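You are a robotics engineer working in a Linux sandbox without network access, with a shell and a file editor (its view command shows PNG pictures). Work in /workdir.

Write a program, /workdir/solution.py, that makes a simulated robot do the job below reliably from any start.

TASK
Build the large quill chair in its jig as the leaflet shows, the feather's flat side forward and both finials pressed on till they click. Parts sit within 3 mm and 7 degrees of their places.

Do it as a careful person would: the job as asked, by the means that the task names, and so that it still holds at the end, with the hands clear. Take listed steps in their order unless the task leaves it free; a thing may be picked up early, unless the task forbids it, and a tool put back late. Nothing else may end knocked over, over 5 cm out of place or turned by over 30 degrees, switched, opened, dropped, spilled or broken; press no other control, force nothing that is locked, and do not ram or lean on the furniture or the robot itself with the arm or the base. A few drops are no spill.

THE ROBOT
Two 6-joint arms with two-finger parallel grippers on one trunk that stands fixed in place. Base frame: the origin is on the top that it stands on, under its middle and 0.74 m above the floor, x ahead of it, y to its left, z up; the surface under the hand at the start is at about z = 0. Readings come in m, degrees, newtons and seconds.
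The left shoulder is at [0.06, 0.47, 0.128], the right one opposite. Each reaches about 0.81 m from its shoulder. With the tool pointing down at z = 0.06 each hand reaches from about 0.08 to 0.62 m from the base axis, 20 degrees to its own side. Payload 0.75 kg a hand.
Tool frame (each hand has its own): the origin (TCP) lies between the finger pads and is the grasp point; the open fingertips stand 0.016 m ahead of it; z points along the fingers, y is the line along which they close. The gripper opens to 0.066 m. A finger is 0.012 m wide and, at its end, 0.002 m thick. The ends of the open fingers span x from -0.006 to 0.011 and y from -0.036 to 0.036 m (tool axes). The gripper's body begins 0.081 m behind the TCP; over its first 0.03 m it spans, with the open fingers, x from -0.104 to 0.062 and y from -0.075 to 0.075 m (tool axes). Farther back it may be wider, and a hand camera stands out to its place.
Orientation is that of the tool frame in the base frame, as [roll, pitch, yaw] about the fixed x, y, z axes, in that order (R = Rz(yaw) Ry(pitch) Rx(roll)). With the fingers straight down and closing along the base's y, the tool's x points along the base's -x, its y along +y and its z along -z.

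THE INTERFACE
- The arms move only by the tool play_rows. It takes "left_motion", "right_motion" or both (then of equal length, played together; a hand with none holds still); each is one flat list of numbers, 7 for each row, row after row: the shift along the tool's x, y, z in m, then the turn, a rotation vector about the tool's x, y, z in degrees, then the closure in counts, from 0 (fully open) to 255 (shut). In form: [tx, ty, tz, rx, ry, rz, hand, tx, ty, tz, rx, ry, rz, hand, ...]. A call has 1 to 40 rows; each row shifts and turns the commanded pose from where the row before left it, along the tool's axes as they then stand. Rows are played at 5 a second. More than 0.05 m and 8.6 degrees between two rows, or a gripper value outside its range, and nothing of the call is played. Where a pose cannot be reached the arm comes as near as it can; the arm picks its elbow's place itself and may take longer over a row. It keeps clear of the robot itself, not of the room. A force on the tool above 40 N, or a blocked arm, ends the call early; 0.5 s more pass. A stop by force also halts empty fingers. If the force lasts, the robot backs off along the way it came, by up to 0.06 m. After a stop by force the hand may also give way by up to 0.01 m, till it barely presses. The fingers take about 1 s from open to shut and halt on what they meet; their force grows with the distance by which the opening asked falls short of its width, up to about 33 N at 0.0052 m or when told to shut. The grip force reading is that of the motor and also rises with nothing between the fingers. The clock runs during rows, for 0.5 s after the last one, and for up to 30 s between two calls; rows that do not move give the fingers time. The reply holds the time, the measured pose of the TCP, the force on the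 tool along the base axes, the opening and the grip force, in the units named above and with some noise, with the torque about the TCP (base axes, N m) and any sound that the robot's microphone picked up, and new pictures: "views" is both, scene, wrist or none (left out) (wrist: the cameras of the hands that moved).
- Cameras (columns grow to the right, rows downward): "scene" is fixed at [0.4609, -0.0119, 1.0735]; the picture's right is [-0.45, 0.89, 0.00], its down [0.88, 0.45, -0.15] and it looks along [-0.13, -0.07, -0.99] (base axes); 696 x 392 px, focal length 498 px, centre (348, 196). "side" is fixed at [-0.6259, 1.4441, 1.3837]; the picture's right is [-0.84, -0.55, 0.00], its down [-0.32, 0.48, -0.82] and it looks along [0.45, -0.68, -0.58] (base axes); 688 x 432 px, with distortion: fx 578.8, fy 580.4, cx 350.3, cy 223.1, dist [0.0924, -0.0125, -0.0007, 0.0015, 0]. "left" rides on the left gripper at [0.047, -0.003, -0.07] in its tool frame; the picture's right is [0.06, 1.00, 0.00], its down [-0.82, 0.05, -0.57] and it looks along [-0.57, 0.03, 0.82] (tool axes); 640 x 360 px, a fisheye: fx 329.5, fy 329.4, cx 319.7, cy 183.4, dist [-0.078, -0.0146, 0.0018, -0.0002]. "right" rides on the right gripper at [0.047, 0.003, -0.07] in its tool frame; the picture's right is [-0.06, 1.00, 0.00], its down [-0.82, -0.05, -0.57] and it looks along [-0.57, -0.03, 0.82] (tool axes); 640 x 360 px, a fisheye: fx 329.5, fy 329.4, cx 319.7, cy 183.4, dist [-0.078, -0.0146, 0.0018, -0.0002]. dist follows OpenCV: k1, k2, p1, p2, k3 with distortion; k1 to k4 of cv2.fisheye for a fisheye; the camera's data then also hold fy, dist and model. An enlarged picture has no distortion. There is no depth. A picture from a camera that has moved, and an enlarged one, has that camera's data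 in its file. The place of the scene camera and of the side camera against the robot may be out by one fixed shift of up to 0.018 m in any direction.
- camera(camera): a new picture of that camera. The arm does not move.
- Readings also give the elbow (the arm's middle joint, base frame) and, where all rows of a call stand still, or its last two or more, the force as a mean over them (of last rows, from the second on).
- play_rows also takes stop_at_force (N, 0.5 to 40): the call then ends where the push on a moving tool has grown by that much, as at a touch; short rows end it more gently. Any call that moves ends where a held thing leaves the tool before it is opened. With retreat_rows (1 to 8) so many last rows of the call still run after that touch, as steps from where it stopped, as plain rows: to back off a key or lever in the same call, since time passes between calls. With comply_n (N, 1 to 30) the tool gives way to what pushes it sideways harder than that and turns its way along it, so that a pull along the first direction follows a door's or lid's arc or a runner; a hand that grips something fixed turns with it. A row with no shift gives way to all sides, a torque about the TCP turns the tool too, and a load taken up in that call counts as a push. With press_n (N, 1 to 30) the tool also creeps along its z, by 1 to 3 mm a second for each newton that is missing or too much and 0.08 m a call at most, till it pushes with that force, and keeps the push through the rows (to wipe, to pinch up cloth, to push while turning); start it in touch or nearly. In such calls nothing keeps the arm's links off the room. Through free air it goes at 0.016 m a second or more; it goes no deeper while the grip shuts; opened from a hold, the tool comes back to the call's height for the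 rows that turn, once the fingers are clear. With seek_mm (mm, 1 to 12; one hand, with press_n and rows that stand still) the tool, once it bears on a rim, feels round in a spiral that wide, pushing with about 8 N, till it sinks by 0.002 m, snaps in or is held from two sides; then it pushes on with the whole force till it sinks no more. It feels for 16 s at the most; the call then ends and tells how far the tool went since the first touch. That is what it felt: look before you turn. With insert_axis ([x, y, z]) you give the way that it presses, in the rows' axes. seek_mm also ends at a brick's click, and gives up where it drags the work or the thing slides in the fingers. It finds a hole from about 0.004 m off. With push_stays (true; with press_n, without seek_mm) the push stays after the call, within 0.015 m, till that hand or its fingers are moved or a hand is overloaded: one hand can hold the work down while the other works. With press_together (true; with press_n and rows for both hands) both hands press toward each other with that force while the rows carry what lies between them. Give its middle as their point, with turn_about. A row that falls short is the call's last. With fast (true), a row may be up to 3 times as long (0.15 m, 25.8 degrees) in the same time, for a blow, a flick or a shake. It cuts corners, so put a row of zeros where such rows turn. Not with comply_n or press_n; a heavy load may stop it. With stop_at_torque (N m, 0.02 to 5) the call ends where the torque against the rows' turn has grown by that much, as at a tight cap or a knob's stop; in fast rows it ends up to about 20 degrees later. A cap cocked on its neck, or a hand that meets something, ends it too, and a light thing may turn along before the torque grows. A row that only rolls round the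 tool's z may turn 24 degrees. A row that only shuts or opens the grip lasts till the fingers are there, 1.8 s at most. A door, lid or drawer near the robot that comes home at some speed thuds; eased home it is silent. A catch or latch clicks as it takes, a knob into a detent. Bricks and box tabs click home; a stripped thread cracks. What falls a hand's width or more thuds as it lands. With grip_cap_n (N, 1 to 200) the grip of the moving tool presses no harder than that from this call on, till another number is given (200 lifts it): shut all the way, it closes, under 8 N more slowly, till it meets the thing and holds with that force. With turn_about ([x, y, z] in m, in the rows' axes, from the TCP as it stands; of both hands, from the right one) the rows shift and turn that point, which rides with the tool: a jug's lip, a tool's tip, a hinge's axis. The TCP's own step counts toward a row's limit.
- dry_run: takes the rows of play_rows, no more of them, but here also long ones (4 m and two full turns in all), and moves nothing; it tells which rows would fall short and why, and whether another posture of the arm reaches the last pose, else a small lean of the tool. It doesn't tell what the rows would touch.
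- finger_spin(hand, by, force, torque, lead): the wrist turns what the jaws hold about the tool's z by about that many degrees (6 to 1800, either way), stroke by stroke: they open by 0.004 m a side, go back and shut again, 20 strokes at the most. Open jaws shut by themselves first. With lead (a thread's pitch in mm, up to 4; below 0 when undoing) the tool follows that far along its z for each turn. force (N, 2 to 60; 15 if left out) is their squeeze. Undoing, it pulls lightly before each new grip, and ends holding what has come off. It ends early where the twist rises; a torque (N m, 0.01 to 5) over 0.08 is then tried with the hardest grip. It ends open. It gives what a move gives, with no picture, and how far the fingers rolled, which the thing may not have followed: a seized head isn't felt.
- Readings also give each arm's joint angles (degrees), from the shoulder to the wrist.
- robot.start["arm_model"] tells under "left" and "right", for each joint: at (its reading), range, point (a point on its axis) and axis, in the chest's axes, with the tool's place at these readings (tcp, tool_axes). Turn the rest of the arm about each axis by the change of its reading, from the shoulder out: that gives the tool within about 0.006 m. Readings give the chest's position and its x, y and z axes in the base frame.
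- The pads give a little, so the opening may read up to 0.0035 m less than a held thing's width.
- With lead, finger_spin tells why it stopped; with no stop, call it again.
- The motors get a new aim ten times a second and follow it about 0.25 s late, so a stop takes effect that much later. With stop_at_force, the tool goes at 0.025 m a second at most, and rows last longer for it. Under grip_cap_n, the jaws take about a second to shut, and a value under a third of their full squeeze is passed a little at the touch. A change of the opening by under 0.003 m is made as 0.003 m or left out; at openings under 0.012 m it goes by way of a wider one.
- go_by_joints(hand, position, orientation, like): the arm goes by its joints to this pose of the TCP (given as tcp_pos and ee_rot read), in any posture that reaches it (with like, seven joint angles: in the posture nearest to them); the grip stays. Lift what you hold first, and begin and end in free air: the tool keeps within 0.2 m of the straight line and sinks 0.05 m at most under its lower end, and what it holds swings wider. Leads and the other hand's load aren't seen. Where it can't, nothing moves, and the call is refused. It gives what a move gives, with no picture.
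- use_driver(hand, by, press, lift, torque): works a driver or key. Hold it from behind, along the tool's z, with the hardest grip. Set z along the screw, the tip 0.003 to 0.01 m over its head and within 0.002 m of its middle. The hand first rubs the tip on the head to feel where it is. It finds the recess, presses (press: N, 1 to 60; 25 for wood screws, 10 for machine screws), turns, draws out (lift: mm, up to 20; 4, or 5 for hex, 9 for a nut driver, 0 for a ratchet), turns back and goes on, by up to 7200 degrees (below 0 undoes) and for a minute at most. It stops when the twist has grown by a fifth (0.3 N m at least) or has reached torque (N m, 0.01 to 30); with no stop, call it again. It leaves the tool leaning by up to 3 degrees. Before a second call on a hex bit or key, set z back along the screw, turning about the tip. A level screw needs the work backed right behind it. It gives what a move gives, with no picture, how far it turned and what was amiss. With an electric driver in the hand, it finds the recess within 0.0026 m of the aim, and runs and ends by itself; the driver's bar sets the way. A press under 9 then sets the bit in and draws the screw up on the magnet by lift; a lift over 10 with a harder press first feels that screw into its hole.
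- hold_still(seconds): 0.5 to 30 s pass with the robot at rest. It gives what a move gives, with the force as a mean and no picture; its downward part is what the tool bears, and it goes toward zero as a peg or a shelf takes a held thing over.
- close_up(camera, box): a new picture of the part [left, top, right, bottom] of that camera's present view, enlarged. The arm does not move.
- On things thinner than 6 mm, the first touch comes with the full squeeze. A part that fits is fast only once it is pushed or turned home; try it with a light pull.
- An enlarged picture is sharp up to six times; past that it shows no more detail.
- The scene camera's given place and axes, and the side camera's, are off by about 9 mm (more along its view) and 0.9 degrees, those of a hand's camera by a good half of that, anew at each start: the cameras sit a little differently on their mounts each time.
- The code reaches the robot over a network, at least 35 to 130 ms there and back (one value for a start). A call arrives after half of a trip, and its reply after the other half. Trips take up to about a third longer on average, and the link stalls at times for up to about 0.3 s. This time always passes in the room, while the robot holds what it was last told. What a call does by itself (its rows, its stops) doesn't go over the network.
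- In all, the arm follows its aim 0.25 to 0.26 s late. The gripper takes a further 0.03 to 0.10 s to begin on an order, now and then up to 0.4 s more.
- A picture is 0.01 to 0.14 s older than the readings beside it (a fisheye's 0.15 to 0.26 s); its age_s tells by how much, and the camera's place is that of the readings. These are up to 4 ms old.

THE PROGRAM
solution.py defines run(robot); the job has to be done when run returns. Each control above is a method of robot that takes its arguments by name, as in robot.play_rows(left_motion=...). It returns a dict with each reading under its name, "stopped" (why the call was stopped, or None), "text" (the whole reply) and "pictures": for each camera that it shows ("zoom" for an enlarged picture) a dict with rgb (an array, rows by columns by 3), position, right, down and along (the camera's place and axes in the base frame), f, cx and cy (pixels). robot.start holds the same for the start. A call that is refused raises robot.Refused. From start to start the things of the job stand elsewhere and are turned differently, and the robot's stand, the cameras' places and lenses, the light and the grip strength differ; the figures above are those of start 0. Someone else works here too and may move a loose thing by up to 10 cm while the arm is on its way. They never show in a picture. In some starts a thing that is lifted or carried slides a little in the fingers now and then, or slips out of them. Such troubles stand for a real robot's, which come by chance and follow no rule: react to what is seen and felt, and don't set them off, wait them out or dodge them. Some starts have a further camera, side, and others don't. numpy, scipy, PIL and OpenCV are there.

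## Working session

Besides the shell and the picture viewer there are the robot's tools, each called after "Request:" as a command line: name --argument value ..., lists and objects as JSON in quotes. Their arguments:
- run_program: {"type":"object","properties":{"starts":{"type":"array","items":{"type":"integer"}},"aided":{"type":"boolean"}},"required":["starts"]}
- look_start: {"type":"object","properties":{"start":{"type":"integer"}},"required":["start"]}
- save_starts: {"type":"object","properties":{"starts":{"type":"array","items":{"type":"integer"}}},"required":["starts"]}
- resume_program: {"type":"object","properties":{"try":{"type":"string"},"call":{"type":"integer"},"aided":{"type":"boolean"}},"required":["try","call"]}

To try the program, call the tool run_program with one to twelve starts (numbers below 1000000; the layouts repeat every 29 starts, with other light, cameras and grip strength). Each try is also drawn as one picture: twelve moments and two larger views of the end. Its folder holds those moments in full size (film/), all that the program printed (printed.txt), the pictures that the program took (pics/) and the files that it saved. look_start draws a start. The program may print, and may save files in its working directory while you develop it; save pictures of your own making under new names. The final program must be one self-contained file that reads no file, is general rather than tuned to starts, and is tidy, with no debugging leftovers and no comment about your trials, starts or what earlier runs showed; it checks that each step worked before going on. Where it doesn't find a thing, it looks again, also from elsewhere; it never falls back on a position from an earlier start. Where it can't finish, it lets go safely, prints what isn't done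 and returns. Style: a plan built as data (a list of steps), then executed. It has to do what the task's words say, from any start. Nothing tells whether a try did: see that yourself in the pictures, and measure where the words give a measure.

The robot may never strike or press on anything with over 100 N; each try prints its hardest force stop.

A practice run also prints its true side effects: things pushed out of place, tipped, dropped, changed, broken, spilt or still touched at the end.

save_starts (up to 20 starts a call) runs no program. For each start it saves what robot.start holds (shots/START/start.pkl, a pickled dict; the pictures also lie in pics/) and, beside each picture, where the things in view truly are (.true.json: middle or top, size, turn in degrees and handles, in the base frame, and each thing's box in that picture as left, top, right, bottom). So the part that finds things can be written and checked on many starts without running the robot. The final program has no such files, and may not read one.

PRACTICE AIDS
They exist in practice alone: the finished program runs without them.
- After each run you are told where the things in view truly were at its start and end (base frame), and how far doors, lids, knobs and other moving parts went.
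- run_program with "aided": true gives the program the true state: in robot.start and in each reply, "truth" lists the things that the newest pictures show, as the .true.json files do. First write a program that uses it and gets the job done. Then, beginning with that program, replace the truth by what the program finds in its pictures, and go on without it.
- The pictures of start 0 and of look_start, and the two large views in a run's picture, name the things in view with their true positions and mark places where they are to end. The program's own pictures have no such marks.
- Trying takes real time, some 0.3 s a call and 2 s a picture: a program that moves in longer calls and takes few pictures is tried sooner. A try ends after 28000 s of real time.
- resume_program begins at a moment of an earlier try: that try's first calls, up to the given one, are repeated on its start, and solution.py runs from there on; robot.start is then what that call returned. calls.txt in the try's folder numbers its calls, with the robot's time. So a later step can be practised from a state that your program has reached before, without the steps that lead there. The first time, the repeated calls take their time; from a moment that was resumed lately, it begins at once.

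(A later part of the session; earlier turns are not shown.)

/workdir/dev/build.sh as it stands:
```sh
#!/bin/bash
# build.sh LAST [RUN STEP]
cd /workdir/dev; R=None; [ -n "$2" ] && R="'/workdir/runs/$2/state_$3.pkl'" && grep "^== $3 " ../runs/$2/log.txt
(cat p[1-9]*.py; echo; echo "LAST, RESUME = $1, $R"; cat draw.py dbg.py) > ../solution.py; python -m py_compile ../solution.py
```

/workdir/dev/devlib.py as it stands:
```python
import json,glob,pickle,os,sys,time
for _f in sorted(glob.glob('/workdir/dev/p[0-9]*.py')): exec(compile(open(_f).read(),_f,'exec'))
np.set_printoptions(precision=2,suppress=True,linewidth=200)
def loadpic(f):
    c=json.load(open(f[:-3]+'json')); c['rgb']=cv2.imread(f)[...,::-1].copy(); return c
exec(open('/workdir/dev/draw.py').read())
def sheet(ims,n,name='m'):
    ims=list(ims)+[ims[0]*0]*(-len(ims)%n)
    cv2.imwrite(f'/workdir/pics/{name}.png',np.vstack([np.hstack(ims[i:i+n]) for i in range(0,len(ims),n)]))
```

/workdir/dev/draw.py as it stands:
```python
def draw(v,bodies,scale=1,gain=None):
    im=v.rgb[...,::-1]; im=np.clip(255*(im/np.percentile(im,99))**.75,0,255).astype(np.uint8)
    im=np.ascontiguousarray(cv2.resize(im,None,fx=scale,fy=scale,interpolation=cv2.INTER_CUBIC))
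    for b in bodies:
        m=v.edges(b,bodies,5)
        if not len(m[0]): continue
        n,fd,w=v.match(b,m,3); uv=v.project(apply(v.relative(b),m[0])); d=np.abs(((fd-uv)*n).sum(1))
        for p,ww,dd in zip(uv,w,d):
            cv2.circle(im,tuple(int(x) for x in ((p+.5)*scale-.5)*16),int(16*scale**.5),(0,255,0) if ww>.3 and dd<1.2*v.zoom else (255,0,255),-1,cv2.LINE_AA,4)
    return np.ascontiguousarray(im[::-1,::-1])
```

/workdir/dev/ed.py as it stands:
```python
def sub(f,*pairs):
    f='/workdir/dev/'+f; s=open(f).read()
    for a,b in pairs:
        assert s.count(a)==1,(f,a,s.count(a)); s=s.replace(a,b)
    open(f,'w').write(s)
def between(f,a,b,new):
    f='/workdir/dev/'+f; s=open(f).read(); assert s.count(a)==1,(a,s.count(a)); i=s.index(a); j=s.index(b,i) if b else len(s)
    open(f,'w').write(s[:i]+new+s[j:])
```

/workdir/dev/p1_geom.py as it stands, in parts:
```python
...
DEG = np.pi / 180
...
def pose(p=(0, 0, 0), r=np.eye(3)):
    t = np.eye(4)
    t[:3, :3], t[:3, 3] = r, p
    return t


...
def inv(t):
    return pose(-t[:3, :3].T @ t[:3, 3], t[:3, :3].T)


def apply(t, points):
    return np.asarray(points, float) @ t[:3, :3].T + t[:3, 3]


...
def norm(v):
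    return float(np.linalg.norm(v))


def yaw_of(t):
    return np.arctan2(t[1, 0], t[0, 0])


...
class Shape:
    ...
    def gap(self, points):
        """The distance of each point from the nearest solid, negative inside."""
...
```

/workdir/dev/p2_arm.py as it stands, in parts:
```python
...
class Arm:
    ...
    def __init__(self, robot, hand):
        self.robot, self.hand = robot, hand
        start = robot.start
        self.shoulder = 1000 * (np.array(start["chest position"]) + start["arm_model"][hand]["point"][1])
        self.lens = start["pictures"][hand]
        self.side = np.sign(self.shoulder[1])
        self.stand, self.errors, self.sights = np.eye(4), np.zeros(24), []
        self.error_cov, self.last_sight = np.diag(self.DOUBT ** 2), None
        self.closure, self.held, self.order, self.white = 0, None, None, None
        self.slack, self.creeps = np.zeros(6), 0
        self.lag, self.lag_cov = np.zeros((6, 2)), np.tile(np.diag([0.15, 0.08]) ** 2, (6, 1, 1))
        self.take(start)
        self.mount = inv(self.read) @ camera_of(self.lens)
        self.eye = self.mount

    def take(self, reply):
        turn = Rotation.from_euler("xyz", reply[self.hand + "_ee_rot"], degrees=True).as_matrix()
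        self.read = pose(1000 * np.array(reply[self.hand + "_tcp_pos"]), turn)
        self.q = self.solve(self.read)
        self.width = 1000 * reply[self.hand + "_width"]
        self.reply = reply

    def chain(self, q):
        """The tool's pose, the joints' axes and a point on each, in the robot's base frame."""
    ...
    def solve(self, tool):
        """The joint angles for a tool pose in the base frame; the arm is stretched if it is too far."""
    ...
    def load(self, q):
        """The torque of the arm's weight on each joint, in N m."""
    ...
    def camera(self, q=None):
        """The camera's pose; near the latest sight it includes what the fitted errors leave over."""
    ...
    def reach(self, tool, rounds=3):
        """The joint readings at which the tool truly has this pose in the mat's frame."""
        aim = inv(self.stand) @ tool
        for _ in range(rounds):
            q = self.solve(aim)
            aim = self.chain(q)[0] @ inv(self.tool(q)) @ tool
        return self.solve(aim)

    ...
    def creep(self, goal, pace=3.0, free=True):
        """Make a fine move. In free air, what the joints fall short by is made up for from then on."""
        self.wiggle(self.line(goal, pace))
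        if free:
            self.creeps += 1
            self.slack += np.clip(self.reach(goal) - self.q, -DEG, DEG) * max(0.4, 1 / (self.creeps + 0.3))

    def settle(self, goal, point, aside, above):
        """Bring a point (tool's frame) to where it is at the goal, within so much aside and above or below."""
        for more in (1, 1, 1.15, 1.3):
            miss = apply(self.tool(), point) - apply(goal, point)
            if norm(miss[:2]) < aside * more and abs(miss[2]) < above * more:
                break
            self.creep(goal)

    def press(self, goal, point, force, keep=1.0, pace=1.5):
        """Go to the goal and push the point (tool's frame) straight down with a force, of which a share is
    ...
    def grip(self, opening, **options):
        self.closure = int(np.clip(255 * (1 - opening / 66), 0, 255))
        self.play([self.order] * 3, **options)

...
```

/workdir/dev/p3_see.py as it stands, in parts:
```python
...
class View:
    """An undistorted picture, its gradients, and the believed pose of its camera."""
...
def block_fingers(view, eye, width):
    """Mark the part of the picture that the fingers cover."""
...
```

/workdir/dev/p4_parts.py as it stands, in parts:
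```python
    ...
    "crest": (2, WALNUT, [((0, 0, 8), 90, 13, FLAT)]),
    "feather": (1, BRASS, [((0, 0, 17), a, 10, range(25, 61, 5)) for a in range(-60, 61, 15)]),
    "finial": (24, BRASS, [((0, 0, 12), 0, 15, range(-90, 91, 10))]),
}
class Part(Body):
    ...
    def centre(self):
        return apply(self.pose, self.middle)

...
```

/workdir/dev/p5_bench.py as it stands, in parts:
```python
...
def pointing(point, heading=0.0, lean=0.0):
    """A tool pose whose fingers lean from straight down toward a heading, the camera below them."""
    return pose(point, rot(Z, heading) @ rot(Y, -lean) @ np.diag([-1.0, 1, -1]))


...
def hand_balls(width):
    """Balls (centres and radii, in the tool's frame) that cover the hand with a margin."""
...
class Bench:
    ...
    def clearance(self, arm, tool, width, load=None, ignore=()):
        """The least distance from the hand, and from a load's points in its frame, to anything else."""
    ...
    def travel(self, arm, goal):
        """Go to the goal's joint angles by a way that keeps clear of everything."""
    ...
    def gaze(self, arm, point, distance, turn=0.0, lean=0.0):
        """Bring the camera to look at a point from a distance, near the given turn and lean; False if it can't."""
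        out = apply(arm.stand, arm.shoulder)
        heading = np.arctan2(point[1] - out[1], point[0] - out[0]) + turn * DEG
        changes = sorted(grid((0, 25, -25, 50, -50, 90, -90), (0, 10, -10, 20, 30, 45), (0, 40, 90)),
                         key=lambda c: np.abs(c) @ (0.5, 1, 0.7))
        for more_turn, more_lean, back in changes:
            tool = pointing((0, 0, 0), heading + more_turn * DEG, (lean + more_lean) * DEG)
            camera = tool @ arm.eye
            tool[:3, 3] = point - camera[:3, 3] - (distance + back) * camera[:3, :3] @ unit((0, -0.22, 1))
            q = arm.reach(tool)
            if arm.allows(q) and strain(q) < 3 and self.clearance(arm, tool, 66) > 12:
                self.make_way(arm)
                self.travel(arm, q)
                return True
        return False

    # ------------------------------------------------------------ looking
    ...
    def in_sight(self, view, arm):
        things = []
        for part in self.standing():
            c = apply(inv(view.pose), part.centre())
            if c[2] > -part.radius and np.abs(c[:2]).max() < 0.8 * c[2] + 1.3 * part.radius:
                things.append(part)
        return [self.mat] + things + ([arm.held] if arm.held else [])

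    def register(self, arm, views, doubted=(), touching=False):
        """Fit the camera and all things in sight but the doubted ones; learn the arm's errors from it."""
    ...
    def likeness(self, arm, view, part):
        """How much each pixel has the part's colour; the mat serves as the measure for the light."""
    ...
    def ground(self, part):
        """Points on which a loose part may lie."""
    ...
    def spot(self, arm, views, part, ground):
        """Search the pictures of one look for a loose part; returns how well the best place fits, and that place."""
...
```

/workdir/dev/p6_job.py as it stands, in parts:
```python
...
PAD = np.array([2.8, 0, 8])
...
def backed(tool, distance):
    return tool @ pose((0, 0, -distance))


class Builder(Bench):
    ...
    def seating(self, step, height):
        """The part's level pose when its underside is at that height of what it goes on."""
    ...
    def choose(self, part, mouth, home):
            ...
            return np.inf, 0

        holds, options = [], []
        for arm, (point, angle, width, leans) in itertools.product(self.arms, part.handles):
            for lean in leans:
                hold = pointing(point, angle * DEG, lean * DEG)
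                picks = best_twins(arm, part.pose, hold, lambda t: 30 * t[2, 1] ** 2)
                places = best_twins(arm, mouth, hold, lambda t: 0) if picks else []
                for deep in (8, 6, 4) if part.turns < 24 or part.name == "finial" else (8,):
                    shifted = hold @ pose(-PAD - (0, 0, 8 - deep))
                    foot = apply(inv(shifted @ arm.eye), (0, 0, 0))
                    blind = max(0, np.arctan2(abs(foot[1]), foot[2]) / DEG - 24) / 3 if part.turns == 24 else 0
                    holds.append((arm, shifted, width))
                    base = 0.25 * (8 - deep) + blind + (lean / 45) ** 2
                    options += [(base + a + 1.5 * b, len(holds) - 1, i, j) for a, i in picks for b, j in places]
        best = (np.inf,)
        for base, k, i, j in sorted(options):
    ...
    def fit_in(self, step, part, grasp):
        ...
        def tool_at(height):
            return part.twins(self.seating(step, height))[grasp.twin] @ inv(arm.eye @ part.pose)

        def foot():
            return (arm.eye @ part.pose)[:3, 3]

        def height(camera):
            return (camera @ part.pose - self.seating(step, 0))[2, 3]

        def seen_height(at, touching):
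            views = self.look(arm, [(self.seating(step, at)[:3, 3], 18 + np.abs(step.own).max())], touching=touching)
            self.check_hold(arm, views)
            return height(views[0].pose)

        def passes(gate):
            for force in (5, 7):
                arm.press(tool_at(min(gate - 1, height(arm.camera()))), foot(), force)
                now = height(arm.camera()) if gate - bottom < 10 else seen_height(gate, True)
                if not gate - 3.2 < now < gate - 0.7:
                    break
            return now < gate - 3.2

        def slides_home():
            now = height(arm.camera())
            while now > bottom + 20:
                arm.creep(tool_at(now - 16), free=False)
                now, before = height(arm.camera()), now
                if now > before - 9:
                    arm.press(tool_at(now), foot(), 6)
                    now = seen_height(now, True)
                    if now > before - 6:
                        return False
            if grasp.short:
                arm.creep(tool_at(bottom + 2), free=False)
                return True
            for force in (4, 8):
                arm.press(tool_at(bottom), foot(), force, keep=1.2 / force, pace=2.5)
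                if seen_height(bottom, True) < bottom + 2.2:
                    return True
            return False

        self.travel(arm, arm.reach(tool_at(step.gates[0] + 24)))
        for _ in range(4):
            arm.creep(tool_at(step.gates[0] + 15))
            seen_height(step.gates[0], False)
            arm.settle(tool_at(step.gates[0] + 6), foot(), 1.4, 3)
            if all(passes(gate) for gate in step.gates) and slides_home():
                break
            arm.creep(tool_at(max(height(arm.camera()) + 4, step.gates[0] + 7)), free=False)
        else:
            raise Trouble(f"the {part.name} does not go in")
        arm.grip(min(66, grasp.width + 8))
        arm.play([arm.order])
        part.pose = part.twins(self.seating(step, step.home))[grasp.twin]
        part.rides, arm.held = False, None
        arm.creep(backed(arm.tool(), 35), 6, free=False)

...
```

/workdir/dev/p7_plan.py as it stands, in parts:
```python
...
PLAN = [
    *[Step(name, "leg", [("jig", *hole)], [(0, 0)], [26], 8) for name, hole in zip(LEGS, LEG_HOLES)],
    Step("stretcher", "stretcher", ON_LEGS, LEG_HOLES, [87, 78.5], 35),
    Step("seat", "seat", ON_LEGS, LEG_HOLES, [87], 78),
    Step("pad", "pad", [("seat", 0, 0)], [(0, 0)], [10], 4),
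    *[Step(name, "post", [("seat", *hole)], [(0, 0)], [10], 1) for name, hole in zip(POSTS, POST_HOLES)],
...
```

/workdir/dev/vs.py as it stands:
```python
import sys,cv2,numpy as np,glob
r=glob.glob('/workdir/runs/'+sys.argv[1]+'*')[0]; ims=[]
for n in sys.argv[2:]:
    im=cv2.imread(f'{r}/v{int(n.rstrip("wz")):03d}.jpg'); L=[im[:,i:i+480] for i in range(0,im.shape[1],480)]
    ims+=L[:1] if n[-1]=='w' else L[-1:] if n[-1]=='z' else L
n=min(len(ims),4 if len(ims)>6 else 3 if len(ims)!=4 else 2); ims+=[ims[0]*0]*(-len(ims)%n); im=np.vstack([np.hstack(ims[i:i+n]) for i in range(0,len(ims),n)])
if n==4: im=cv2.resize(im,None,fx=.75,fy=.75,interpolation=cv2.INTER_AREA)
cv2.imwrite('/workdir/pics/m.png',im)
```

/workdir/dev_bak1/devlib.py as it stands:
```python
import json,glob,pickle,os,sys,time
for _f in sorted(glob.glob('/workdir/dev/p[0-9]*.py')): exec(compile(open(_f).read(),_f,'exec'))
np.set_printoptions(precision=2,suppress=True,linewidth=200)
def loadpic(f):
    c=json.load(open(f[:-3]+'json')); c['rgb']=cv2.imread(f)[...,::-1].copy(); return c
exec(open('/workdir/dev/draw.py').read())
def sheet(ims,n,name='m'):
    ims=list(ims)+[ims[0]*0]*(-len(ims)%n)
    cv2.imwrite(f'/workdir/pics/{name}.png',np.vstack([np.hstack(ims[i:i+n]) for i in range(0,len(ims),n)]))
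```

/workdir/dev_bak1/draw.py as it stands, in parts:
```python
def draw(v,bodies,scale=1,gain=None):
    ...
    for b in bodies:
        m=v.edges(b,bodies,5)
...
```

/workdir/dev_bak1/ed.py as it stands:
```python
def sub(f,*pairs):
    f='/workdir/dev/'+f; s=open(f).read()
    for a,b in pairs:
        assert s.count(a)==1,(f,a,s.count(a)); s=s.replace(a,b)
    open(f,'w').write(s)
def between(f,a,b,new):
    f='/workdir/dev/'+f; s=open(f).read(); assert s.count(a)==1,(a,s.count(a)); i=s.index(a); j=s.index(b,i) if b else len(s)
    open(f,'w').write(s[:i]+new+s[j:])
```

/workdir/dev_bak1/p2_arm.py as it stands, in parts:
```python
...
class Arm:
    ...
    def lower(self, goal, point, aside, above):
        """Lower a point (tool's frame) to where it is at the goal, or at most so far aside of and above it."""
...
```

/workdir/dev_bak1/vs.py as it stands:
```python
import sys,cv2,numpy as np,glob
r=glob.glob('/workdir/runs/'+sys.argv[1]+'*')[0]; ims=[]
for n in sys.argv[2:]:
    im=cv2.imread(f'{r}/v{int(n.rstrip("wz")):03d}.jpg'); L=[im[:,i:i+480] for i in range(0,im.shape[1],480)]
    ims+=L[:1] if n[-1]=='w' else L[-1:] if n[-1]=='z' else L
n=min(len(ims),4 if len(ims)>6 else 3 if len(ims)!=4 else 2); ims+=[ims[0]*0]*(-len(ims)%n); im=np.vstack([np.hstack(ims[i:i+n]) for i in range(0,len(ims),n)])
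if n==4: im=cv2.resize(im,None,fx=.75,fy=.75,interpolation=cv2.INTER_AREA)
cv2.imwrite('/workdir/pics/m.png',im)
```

View /workdir/runs/036_start4/film.png

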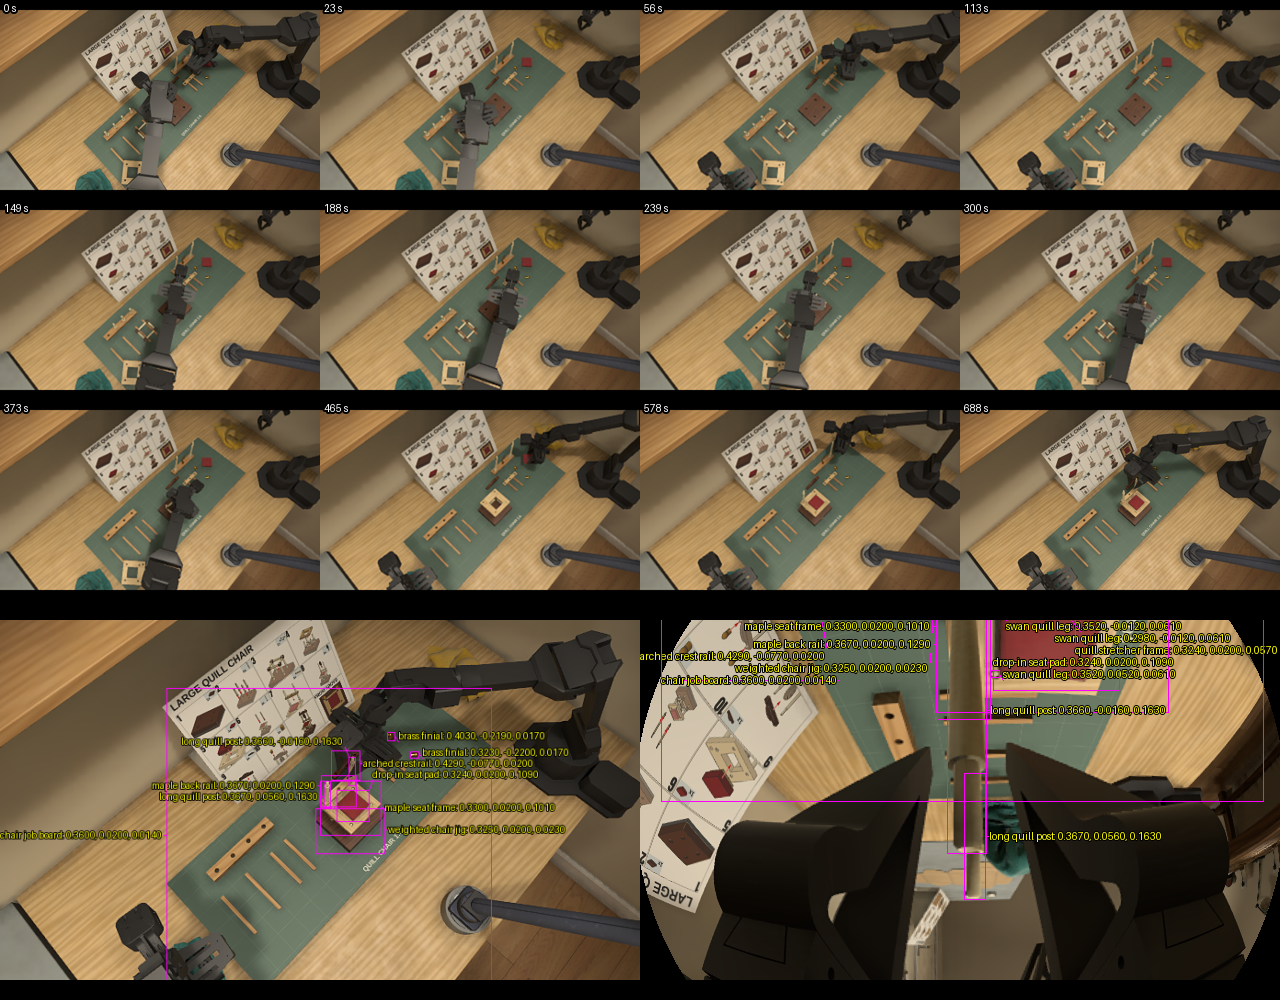

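```bash
cd /workdir/dev && sed -n '/^== 9/,/^Trace/p' ../runs/036_start4/log.txt | cut -c1-150 | tail -24; ls ../runs/036_start0/pics | grep png | sed -n 68,82p | tr '\n' ' '; cat >> devlib.py <<'E'
class _U(pickle.Unpickler):
    def persistent_load(s, n): return globals()[n]
def state(run,k):
    return _U(open(glob.glob(f'/workdir/runs/{run}*')[0]+f'/state_{k}.pkl','rb')).load()[0]
def pics(run,*calls):
    d=glob.glob(f'/workdir/runs/{run}*')[0]; return [loadpic(glob.glob(f'{d}/pics/{c:03d}_*.png')[0]) for c in calls]
def relook(b,arm,run,calls,width=None,doubted=(),touching=False):
    views=[View(p) for p in pics(run,*calls)]
    if width is not None: arm.width=width
    arm.q=arm.solve(views[0].given@inv(arm.mount))
    for v in views: block_fingers(v,arm.eye,arm.width)
    print('reg',b.register(arm,views,doubted,touching)); return views
def show(b,arm,views,size=480): return [cv2.resize(draw(v,b.in_sight(v,arm)),(size,size),interpolation=cv2.INTER_AREA) for v in views]
E
```

```text
   meas take rail 0.88/574 d [-0.  -0.   0.  -0.   0.5 -0. ] at [  20.3 -169.8   18.1] ax [ 0.1 -0.1] yaw 0.0 v59
    creep  [1.  1.6 8.3] -> [ 1.3 -0.4 -6.5] turn [-0.5  0.3  0.1] Fz -7
  look#326 r ok  1257/1398 d [-0.1  0.9  0.4] 
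   meas check_hold rail 0.85/559 d [-0.   0.2 -0.2  0.1  0.2  0.1] at [  8.8   3.4 238.3] ax [0.5 0.4] yaw -0.7 v60
    creep  [1.9 1.1 2.4] -> [ 0.6 -0.1 -1.4] turn [-0.1  0.  -0.1] Fz -7
    press (5,) [ 0.6 -0.1  5.6] -> [ 2.2 -2.9 -2.5] turn [-0.8 -0.3 -0.2] Fz 5
  look#330 r ok T 1212/1306 d [-0.2  0.4  0.2] 
   meas check_hold rail 0.86/570 d [-0.1  0.2 -0.2  0.   0.3  0.1] at [  9.1  -0.8 226.3] ax [-0.2  0.8] yaw -1.4 v61
    press (5,) [ 2.2 -2.5 17. ] -> [ 1.2 -1.4 -0. ] turn [-0.5 -0.5 -0.2] Fz -1
  look#333 r ok T 962/1398 d [ 0.2  0.1 -0.1] post:0.2 seat:0.1 pad:0.1 
   meas check_hold rail 0.82/512 d [-0.   0.2 -0.2  0.1  0.3  0.1] at [  8.6   0.  209.1] ax [-0.6  0.3] yaw -1.0 v62
    press (7,) [1.4 0.7 0. ] -> [ 0.6 -3.2 -7.3] turn [-1.5 -0.3  0. ] Fz 1
  look#336 r ok T 1160/1293 d [-0.2  0.6 -0. ] 
   meas check_hold rail 0.81/476 d [-0.   0.2 -0.2  0.2  0.2  0. ] at [  7.5  -3.4 201.8] ax [-0.4  1.4] yaw -0.7 v63
    creep  [ 0.5 -3.4 16. ] -> [-0.7  0.9  2. ] turn [ 0.  -0.1  0.1] Fz -6
    creep  [-0.6  0.7 16. ] -> [0.5 1.  2. ] turn [ 0.3 -0.3 -0.1] Fz 4
    creep  [ 0.7  0.8 17.1] -> [0.5 1.5 4.5] turn [ 0.5 -0.4 -0.3] Fz -1
    grip 24 width 24.30
    creep  [  0.7  17.8 -30.1] -> [0.3 0.7 1.6] turn [-0.1 -0.2 -0.2] Fz 2
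  look#344 r ok  1666/1853 d [-0.2  0.5 -0.1] 
   meas check_fit rail 0.89/189 d [ 0.2  0.1 -0.9 -0.1  0.6 -0.4] at [  6.8   0.1 123.7] ax [0.6 0.1] yaw -0.6 v64
== 10 feather call 344 t 688 cpu 115
 choose none
Traceback (most recent call last):
175_zoom.png 176_zoom.png 179_zoom.png 180_zoom.png 184_zoom.png 185_zoom.png 187_zoom.png 188_zoom.png 193_zoom.png 194_zoom.png 202_zoom.png 203_zoom.png 207_zoom.png 208_zoom.png 212_zoom.png 
```

```bash
cd /workdir/dev && python - <<'E'
from ed import *
between('devlib.py','def pics(run','def relook','''def pics(run,*calls):
    d=glob.glob(f'/workdir/runs/{run}*')[0]; C=[int(l.split()[0]) for l in open(d+'/calls.txt') if 'close_up' in l]
    F=sorted(glob.glob(d+'/pics/*_zoom.png'),key=lambda f:int(os.path.basename(f).split('_')[0])); M=dict(zip(C[::-1],F[::-1]))
    return [loadpic(M[c]) for c in calls]
''')
E
cat > t.py <<'E'
from devlib import *
ims=[]
for run,calls in (('036_start0',(198,199)),('036_start2',(187,188))):
    b=state(run,5); arm=b.arms[0]; part=[p for p in b.parts if p.name=='seat'][0]; print(part.pose[:3,3],yaw_of(part.pose)/DEG)
    v=relook(b,arm,run,calls,doubted=[part]); ims+=show(b,arm,v)
    g=b.ground(part); g=g[np.linalg.norm((g-part.centre())[:,:2],axis=1)<22]; print(len(g),b.spot(arm,v,part,g))
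    ims.append(cv2.resize(np.dstack([b.likeness(arm,v[0],part)[::-1,::-1]*255]*3).astype('u1'),(480,480)))
sheet(ims,3)
E
grep -A3 "^== 5" ../runs/036_start2/log.txt; python t.py
```

```text
== 5 seat call 184 t 375 cpu 74
  look#187 l ok  655/702 d [ 0.6  0.1 -0.4] 
  look#190 l ok  656/698 d [ 0.5 -0.  -0.1] 
  look#192 l ok  864/990 d [ 0.5 -0.3 -0. ] 
[-25.18 348.07  16.21] -26.511109463843894
reg True
172 (np.float64(0.4150099966853258), array([[  0.89,   0.45,  -0.01, -25.42],
       [ -0.44,   0.89,   0.12, 346.14],
       [  0.06,  -0.11,   0.99,  16.38],
       [  0.  ,   0.  ,   0.  ,   1.  ]]))
[-70.89 336.99  15.36] 127.83517556812502Traceback (most recent call last):
  File "/workdir/dev/t.py", line 5, in <module>
    v=relook(b,arm,run,calls,doubted=[part]); ims+=show(b,arm,v)
  File "/workdir/dev/devlib.py", line 19, in relook
    views=[View(p) for p in pics(run,*calls)]
                            ~~~~^^^^^^^^^^^^
  File "/workdir/dev/devlib.py", line 17, in pics
    return [loadpic(M[c]) for c in calls]
                    ~^^^
KeyError: 188
```

View /workdir/pics/m.png

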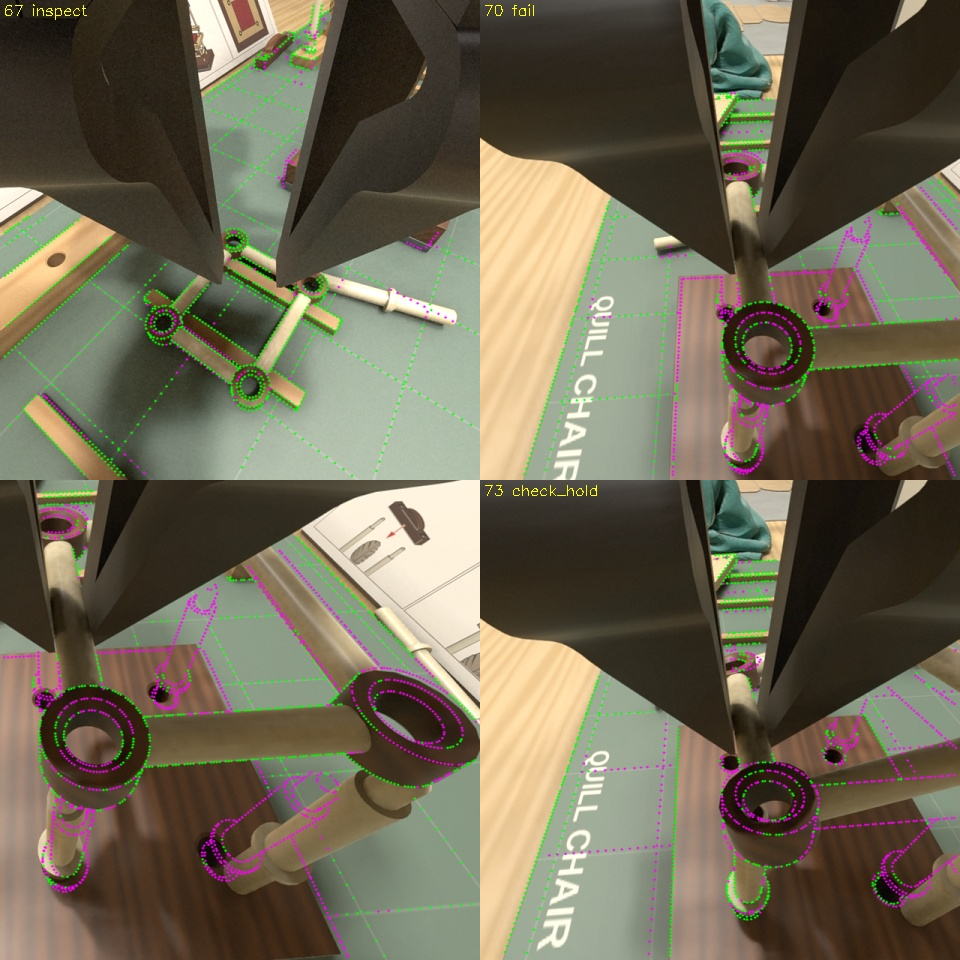

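```bash
cd /workdir/dev && cat > t.py <<'E'
from devlib import *
b=state('036_start4',10); part=[p for p in b.parts if p.name=='feather'][0]; step=PLAN[10]; print(part.pose.round(2))
home=b.seating(step,0); print(home[:3,3],yaw_of(home)/DEG)
arm=b.arms[1]
for a in (0,15,30,45):
  for lean in (25,35,45,55,65):
    hold=pointing((0,0,17),a*DEG,lean*DEG)@pose(-PAD)
    t=part.pose@hold; h=home@hold
    own=(part.shape.gap(apply(hold,hand_balls(22)[:,:3]))-hand_balls(22)[:,3]).min()
    print(a,lean,'own %.1f'%own,'pick %.1f'%b.clearance(arm,t,10,ignore=[part]),(arm.reach(t)/DEG).round(),'place',[round(b.clearance(arm,backed(h,k),18,ignore=[part]),1) for k in (0,15,35)],(arm.reach(h)/DEG).round())
v=relook(b,arm,'036_start4',(313,314),30); ims=show(b,arm,v,600); sheet(ims,2)
E
python t.py
```

```text
[[   1.      0.     -0.    105.03]
 [   0.      1.      0.   -212.04]
 [   0.     -0.      1.     13.17]
 [   0.      0.      0.      1.  ]]
[  6.83   0.13 123.74] -0.5837863283730073
0 25 own -2.1 pick -2.4 [ 42.  23. 100. -26.  40.  62.] place [np.float64(-7.6), np.float64(-4.5), np.float64(4.8)] [ 66.  40.  48. -23.  81.  71.]
0 35 own -2.9 pick -2.6 [ 45.  21. 107. -46.  33.  82.] place [np.float64(-2.8), np.float64(5.1), np.float64(15.5)] [ 69.  37.  57. -34.  75.  78.]
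0 45 own 0.8 pick -2.5 [ 48.  21. 113. -71.  33. 108.] place [np.float64(-2.7), np.float64(7.9), np.float64(22.4)] [ 72.  35.  64. -45.  70.  87.]
0 55 own 3.8 pick -2.1 [ 50.  23. 117. -93.  38. 131.] place [np.float64(-2.3), np.float64(6.3), np.float64(24.7)] [ 75.  35.  70. -58.  69.  97.]
0 65 own 5.5 pick -7.8 [  53.   26.  120. -107.   48.  147.] place [np.float64(-1.6), np.float64(4.7), np.float64(22.8)] [ 77.  36.  74. -69.  70. 107.]
15 25 own -2.9 pick -2.4 [ 39.  21. 103. -18.  33.  40.] place [np.float64(-12.8), np.float64(-8.6), np.float64(-3.4)] [ 65.  35.  57. -20.  71.  57.]
15 35 own 0.7 pick -2.6 [ 41.  18. 111. -41.  22.  63.] place [np.float64(-6.3), np.float64(-2.9), np.float64(7.5)] [ 68.  30.  68. -31.  62.  66.]
15 45 own 1.2 pick -2.5 [ 43.  18. 118. -84.  19. 107.] place [np.float64(-3.4), np.float64(4.4), np.float64(15.4)] [ 70.  28.  76. -45.  55.  78.]
15 55 own 2.7 pick -2.1 [  45.   19.  124. -119.   27.  143.] place [np.float64(-2.3), np.float64(6.2), np.float64(19.8)] [ 73.  27.  83. -61.  52.  93.]
15 65 own 5.5 pick -6.2 [  46.   23.  127. -135.   41.  160.] place [np.float64(-1.6), np.float64(4.6), np.float64(20.0)] [ 75.  28.  88. -77.  53. 108.]
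30 25 own 0.0 pick -2.4 [ 36.  20. 105.  -6.  29.  13.] place [np.float64(-7.1), np.float64(-7.1), np.float64(-4.7)] [ 63.  31.  64. -15.  64.  40.]
30 35 own 1.7 pick -2.6 [ 36.  17. 114. -16.  14.  23.] place [np.float64(-9.5), np.float64(-6.8), np.float64(-1.8)] [ 65.  26.  75. -25.  51.  50.]
30 45 own 1.6 pick -2.5 [  37.   16.  121. -114.    5.  122.] place [np.float64(-6.0), np.float64(-4.3), np.float64(6.5)] [ 67.  23.  85. -41.  41.  65.]
30 55 own 2.6 pick -2.1 [  38.   18.  127. -162.   20.  170.] place [np.float64(-6.7), np.float64(0.8), np.float64(11.5)] [ 69.  21.  93. -63.  35.  87.]
30 65 own 4.6 pick -6.1 [  38.   21.  131. -168.   37.  177.] place [np.float64(-3.3), np.float64(4.0), np.float64(14.3)] [ 71.  22.  99. -89.  36. 112.]
45 25 own 3.4 pick -2.4 [ 33.  20. 105.   9.  30. -17.] place [np.float64(-13.0), np.float64(-7.8), np.float64(-4.9)] [61. 29. 67. -8. 59. 22.]
45 35 own 3.4 pick -2.6 [ 32.  17. 113.  27.  16. -34.] place [np.float64(-10.6), np.float64(-10.6), np.float64(-5.7)] [ 62.  23.  80. -14.  43.  28.]
45 45 own 3.4 pick -2.5 [  31.   17.  120.   98.    9. -106.] place [np.float64(-10.4), np.float64(-5.8), np.float64(-2.6)] [ 63.  19.  90. -27.  28.  40.]
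45 55 own 3.5 pick -2.1 [  30.   18.  126.  146.   21. -154.] place [np.float64(-5.8), np.float64(-5.9), np.float64(2.2)] [ 64.  17.  99. -59.  18.  72.]
45 65 own 4.9 pick -6.1 [  29.   22.  130.  156.   38. -165.] place [np.float64(-5.9), np.float64(-4.9), np.float64(5.5)] [  65.   18.  106. -110.   19.  123.]
reg True
```

View /workdir/pics/leaf.png

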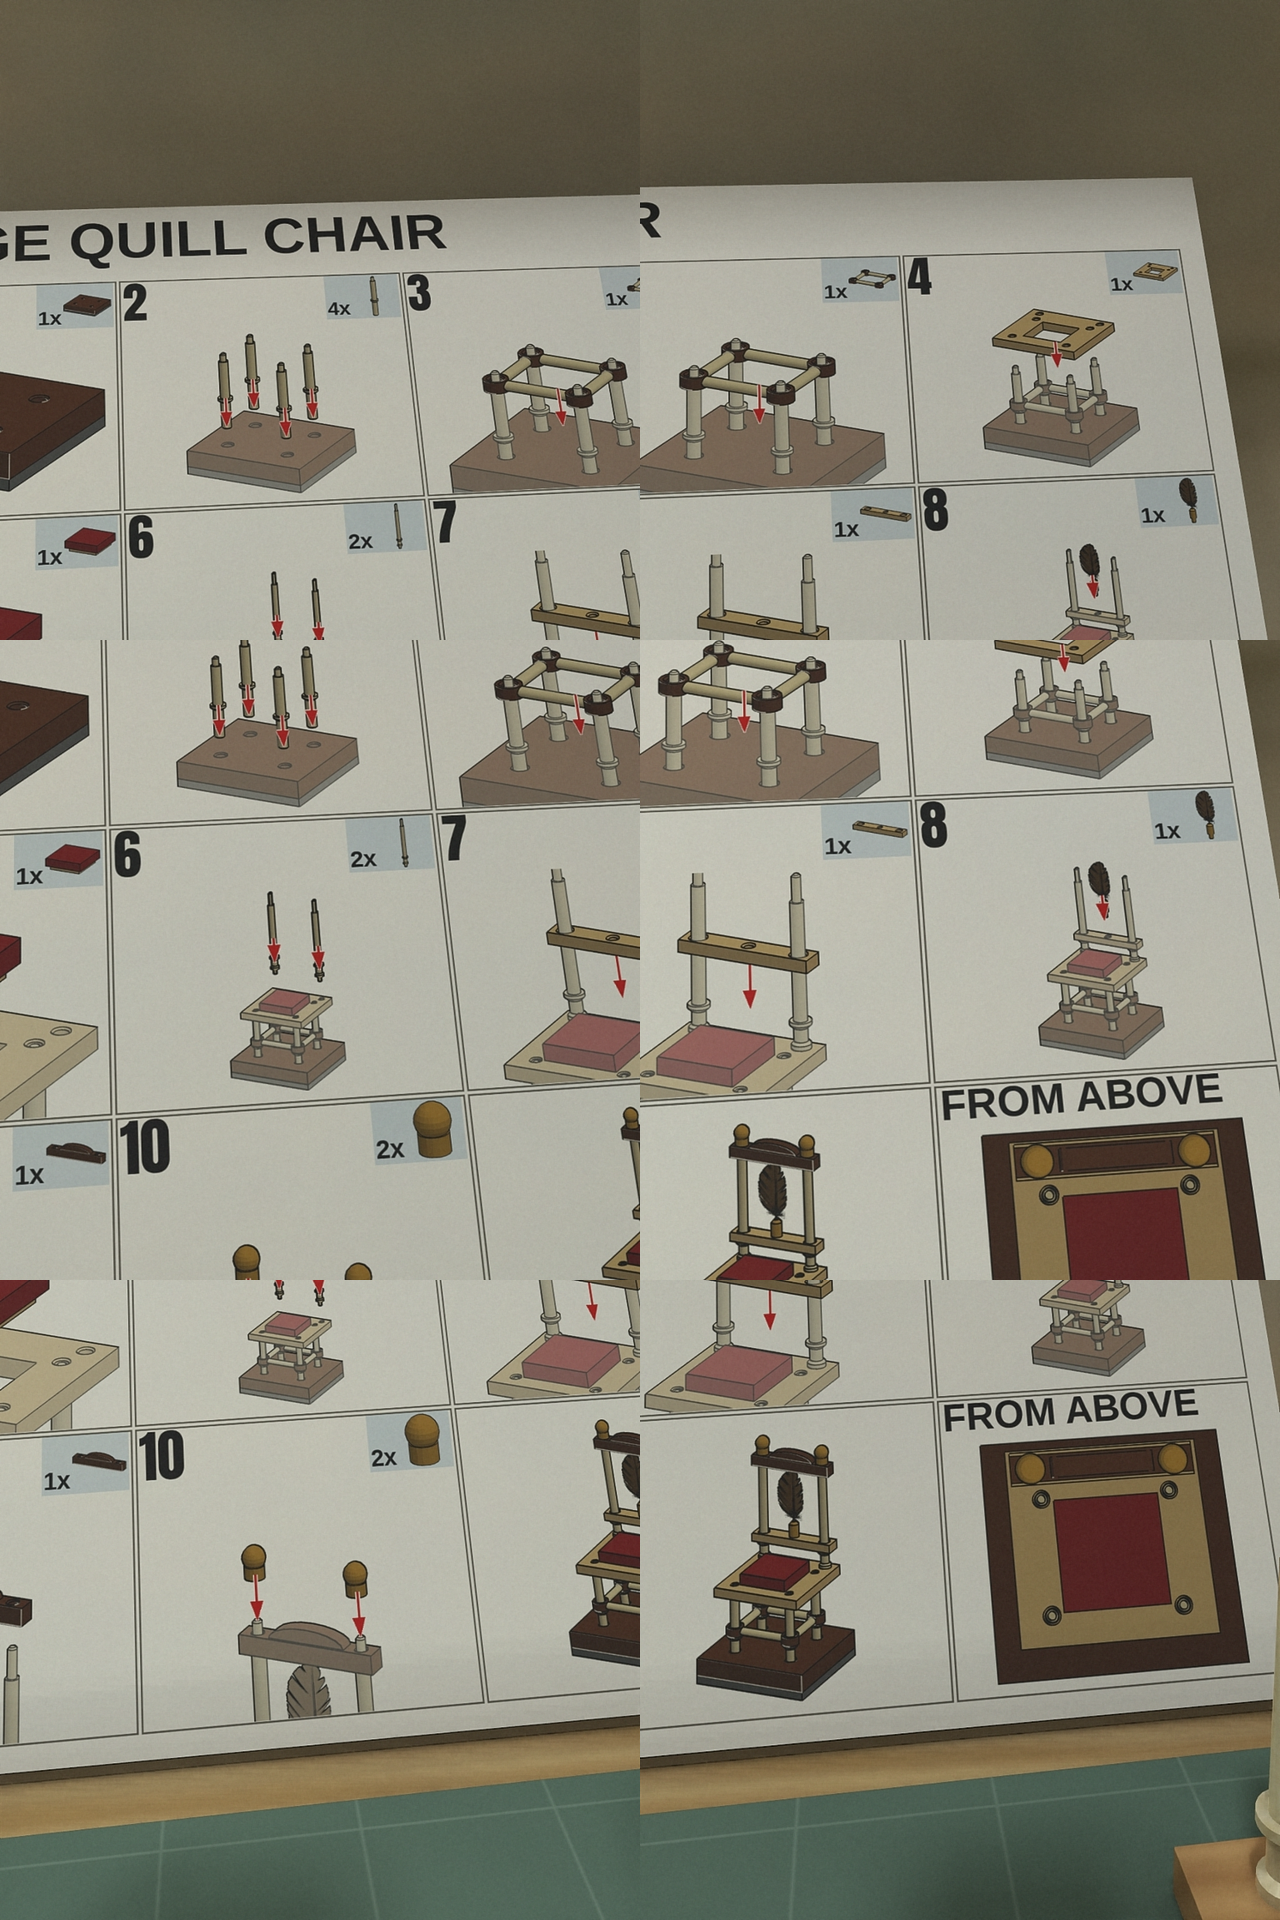

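```bash
cd /workdir/dev && python vs.py 036_start4 43 29z 60z 64 
```

```text
(no output)
```

View /workdir/pics/m.png

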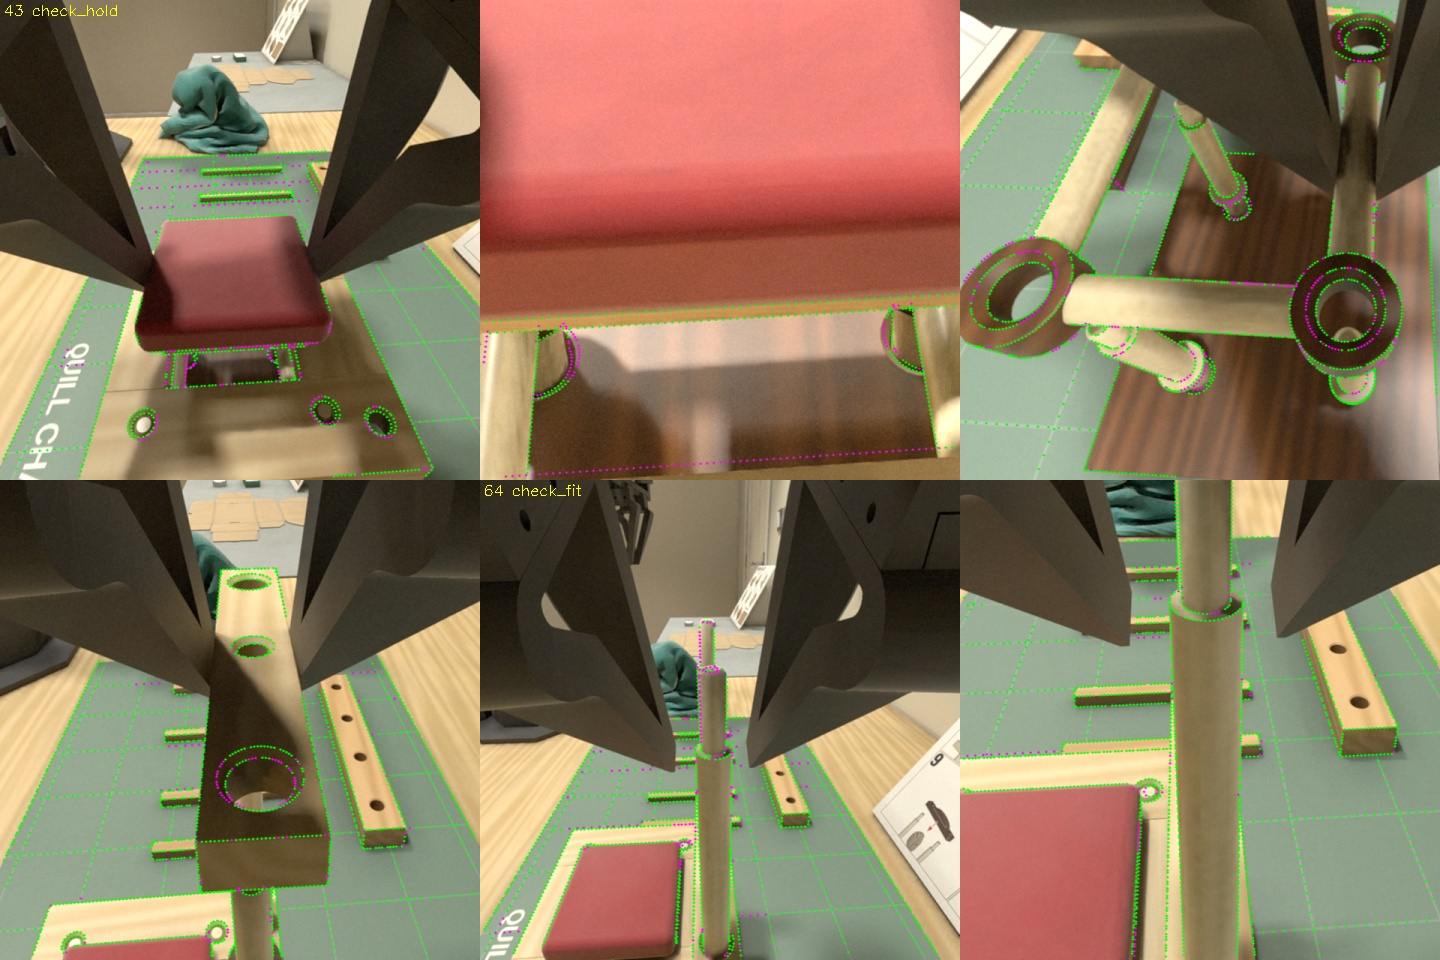

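```bash
cd /workdir/dev && python - <<'E'
import pickle,glob
D=pickle.load(open(glob.glob('../runs/028*/steps.pkl')[0],'rb')); print(D[-1][3].keys()); print(D[-1][3]['text'][-400:])
E
cat > e.py <<'E'
from ed import *
sub('p4_parts.py',('[((0, 0, 17), a, 10, range(25, 61, 5)) for a in range(-60, 61, 15)]','[((0, 0, 20), a, 10, range(30, 61, 5)) for a in range(-30, 31, 10)]'),
('[((0, 0, 12), 0, 15,','[((0, 0, 12.6), 0, 15,'))
sub('p5_bench.py',('''                self.travel(arm, q)
                return True''','''                self.travel(arm, q)
                if arm.closure:
                    arm.grip(66)
                return True'''))
sub('p6_job.py',('for deep in (8, 6, 4) if','for deep in (8, 6, 4.5, 3.5) if'),
('18 + np.abs(step.own).max())], touching','18 if part.turns == 24 else 0.8 * part.radius)], touching'),
('for _ in range(4):\n            arm.creep(tool_at(step.gates[0] + 15))\n            seen_height(step.gates[0], False)\n            arm.settle(tool_at(step.gates[0] + 6), foot(), 1.4, 3)',
 'arm.creep(tool_at(step.gates[0] + 15))\n        for _ in range(12):\n            seen_height(step.gates[0], False)\n            arm.settle(tool_at(step.gates[0] + 5), foot(), 0.8 if part.name == "pad" else 1.3, 2.5)'),
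('step.gates[0] + 7)), free=False)','step.gates[0] + 9)), free=False)'),
('''            for force in (4, 8):
                arm.press(tool_at(bottom), foot(), force, keep=1.2 / force, pace=2.5)
''','''            if part.name == "finial":
                for force in (9, 14, 20, 27, 33):
                    arm.press(tool_at(bottom + 1), foot(), force, keep=1.2 / force)
                    seen_height(bottom, True)
                    if "click" in arm.reply["text"]:
                        return True
                return True
            for force in (4, 8):
                arm.press(tool_at(bottom), foot(), force, keep=1.2 / force, pace=2.5)
'''),
('tool_at(min(gate - 1, height(arm.camera())))','tool_at(min(gate - 1.5, height(arm.camera())))'),
('if "click" in arm.reply["text"]','if "click" in arm.heard'))
sub('p2_arm.py',('''        self.reply = reply
''','''        self.reply = reply
        self.heard += " click" * ("click" in reply["text"].lower())
'''),('self.slack, self.creeps = np.zeros(6), 0\n        self.lag','self.slack, self.creeps, self.heard = np.zeros(6), 0, ""\n        self.lag'))
sub('p6_job.py',('''            if part.name == "finial":
                for''','''            if part.name == "finial":
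                arm.heard = ""
                for'''))
E
python e.py; ./build.sh 13
```

```text
dict_keys(['stopped', 'text', 't', 'left_tcp_pos', 'left_ee_rot', 'left_wrist_force', 'left_mean force', 'left_moment', 'left_width', 'left_grip_force', 'left_joint angles', 'left_elbow', 'right_tcp_pos', 'right_ee_rot', 'right_wrist_force', 'right_mean force', 'right_moment', 'right_width', 'right_grip_force', 'right_joint angles', 'right_elbow', "left joints allow a turn about the tool's z of", 'chest position', 'chest axes'])
orce: [0.0, -0.1, -0.6]
right_mean force: [0.12, 0.02, 0.01]
right_moment: [0.05, 0.0, 0.01]
right_width: 0.0659
right_grip_force: 0.0
right_joint angles: [39.0, 0.3, 0.0, 89.4, 0.0, 91.1, 38.7]
right_elbow: [0.108, -0.4309, 0.428]
left joints allow a turn about the tool's z of: [180.0, -160.0]
chest position: [-0.0001, 0.0002, 0.128]
chest axes: [[1.0, 0.0, 0.0], [0.0, 1.0, 0.0], [0.0, 0.0, 1.0]]
```

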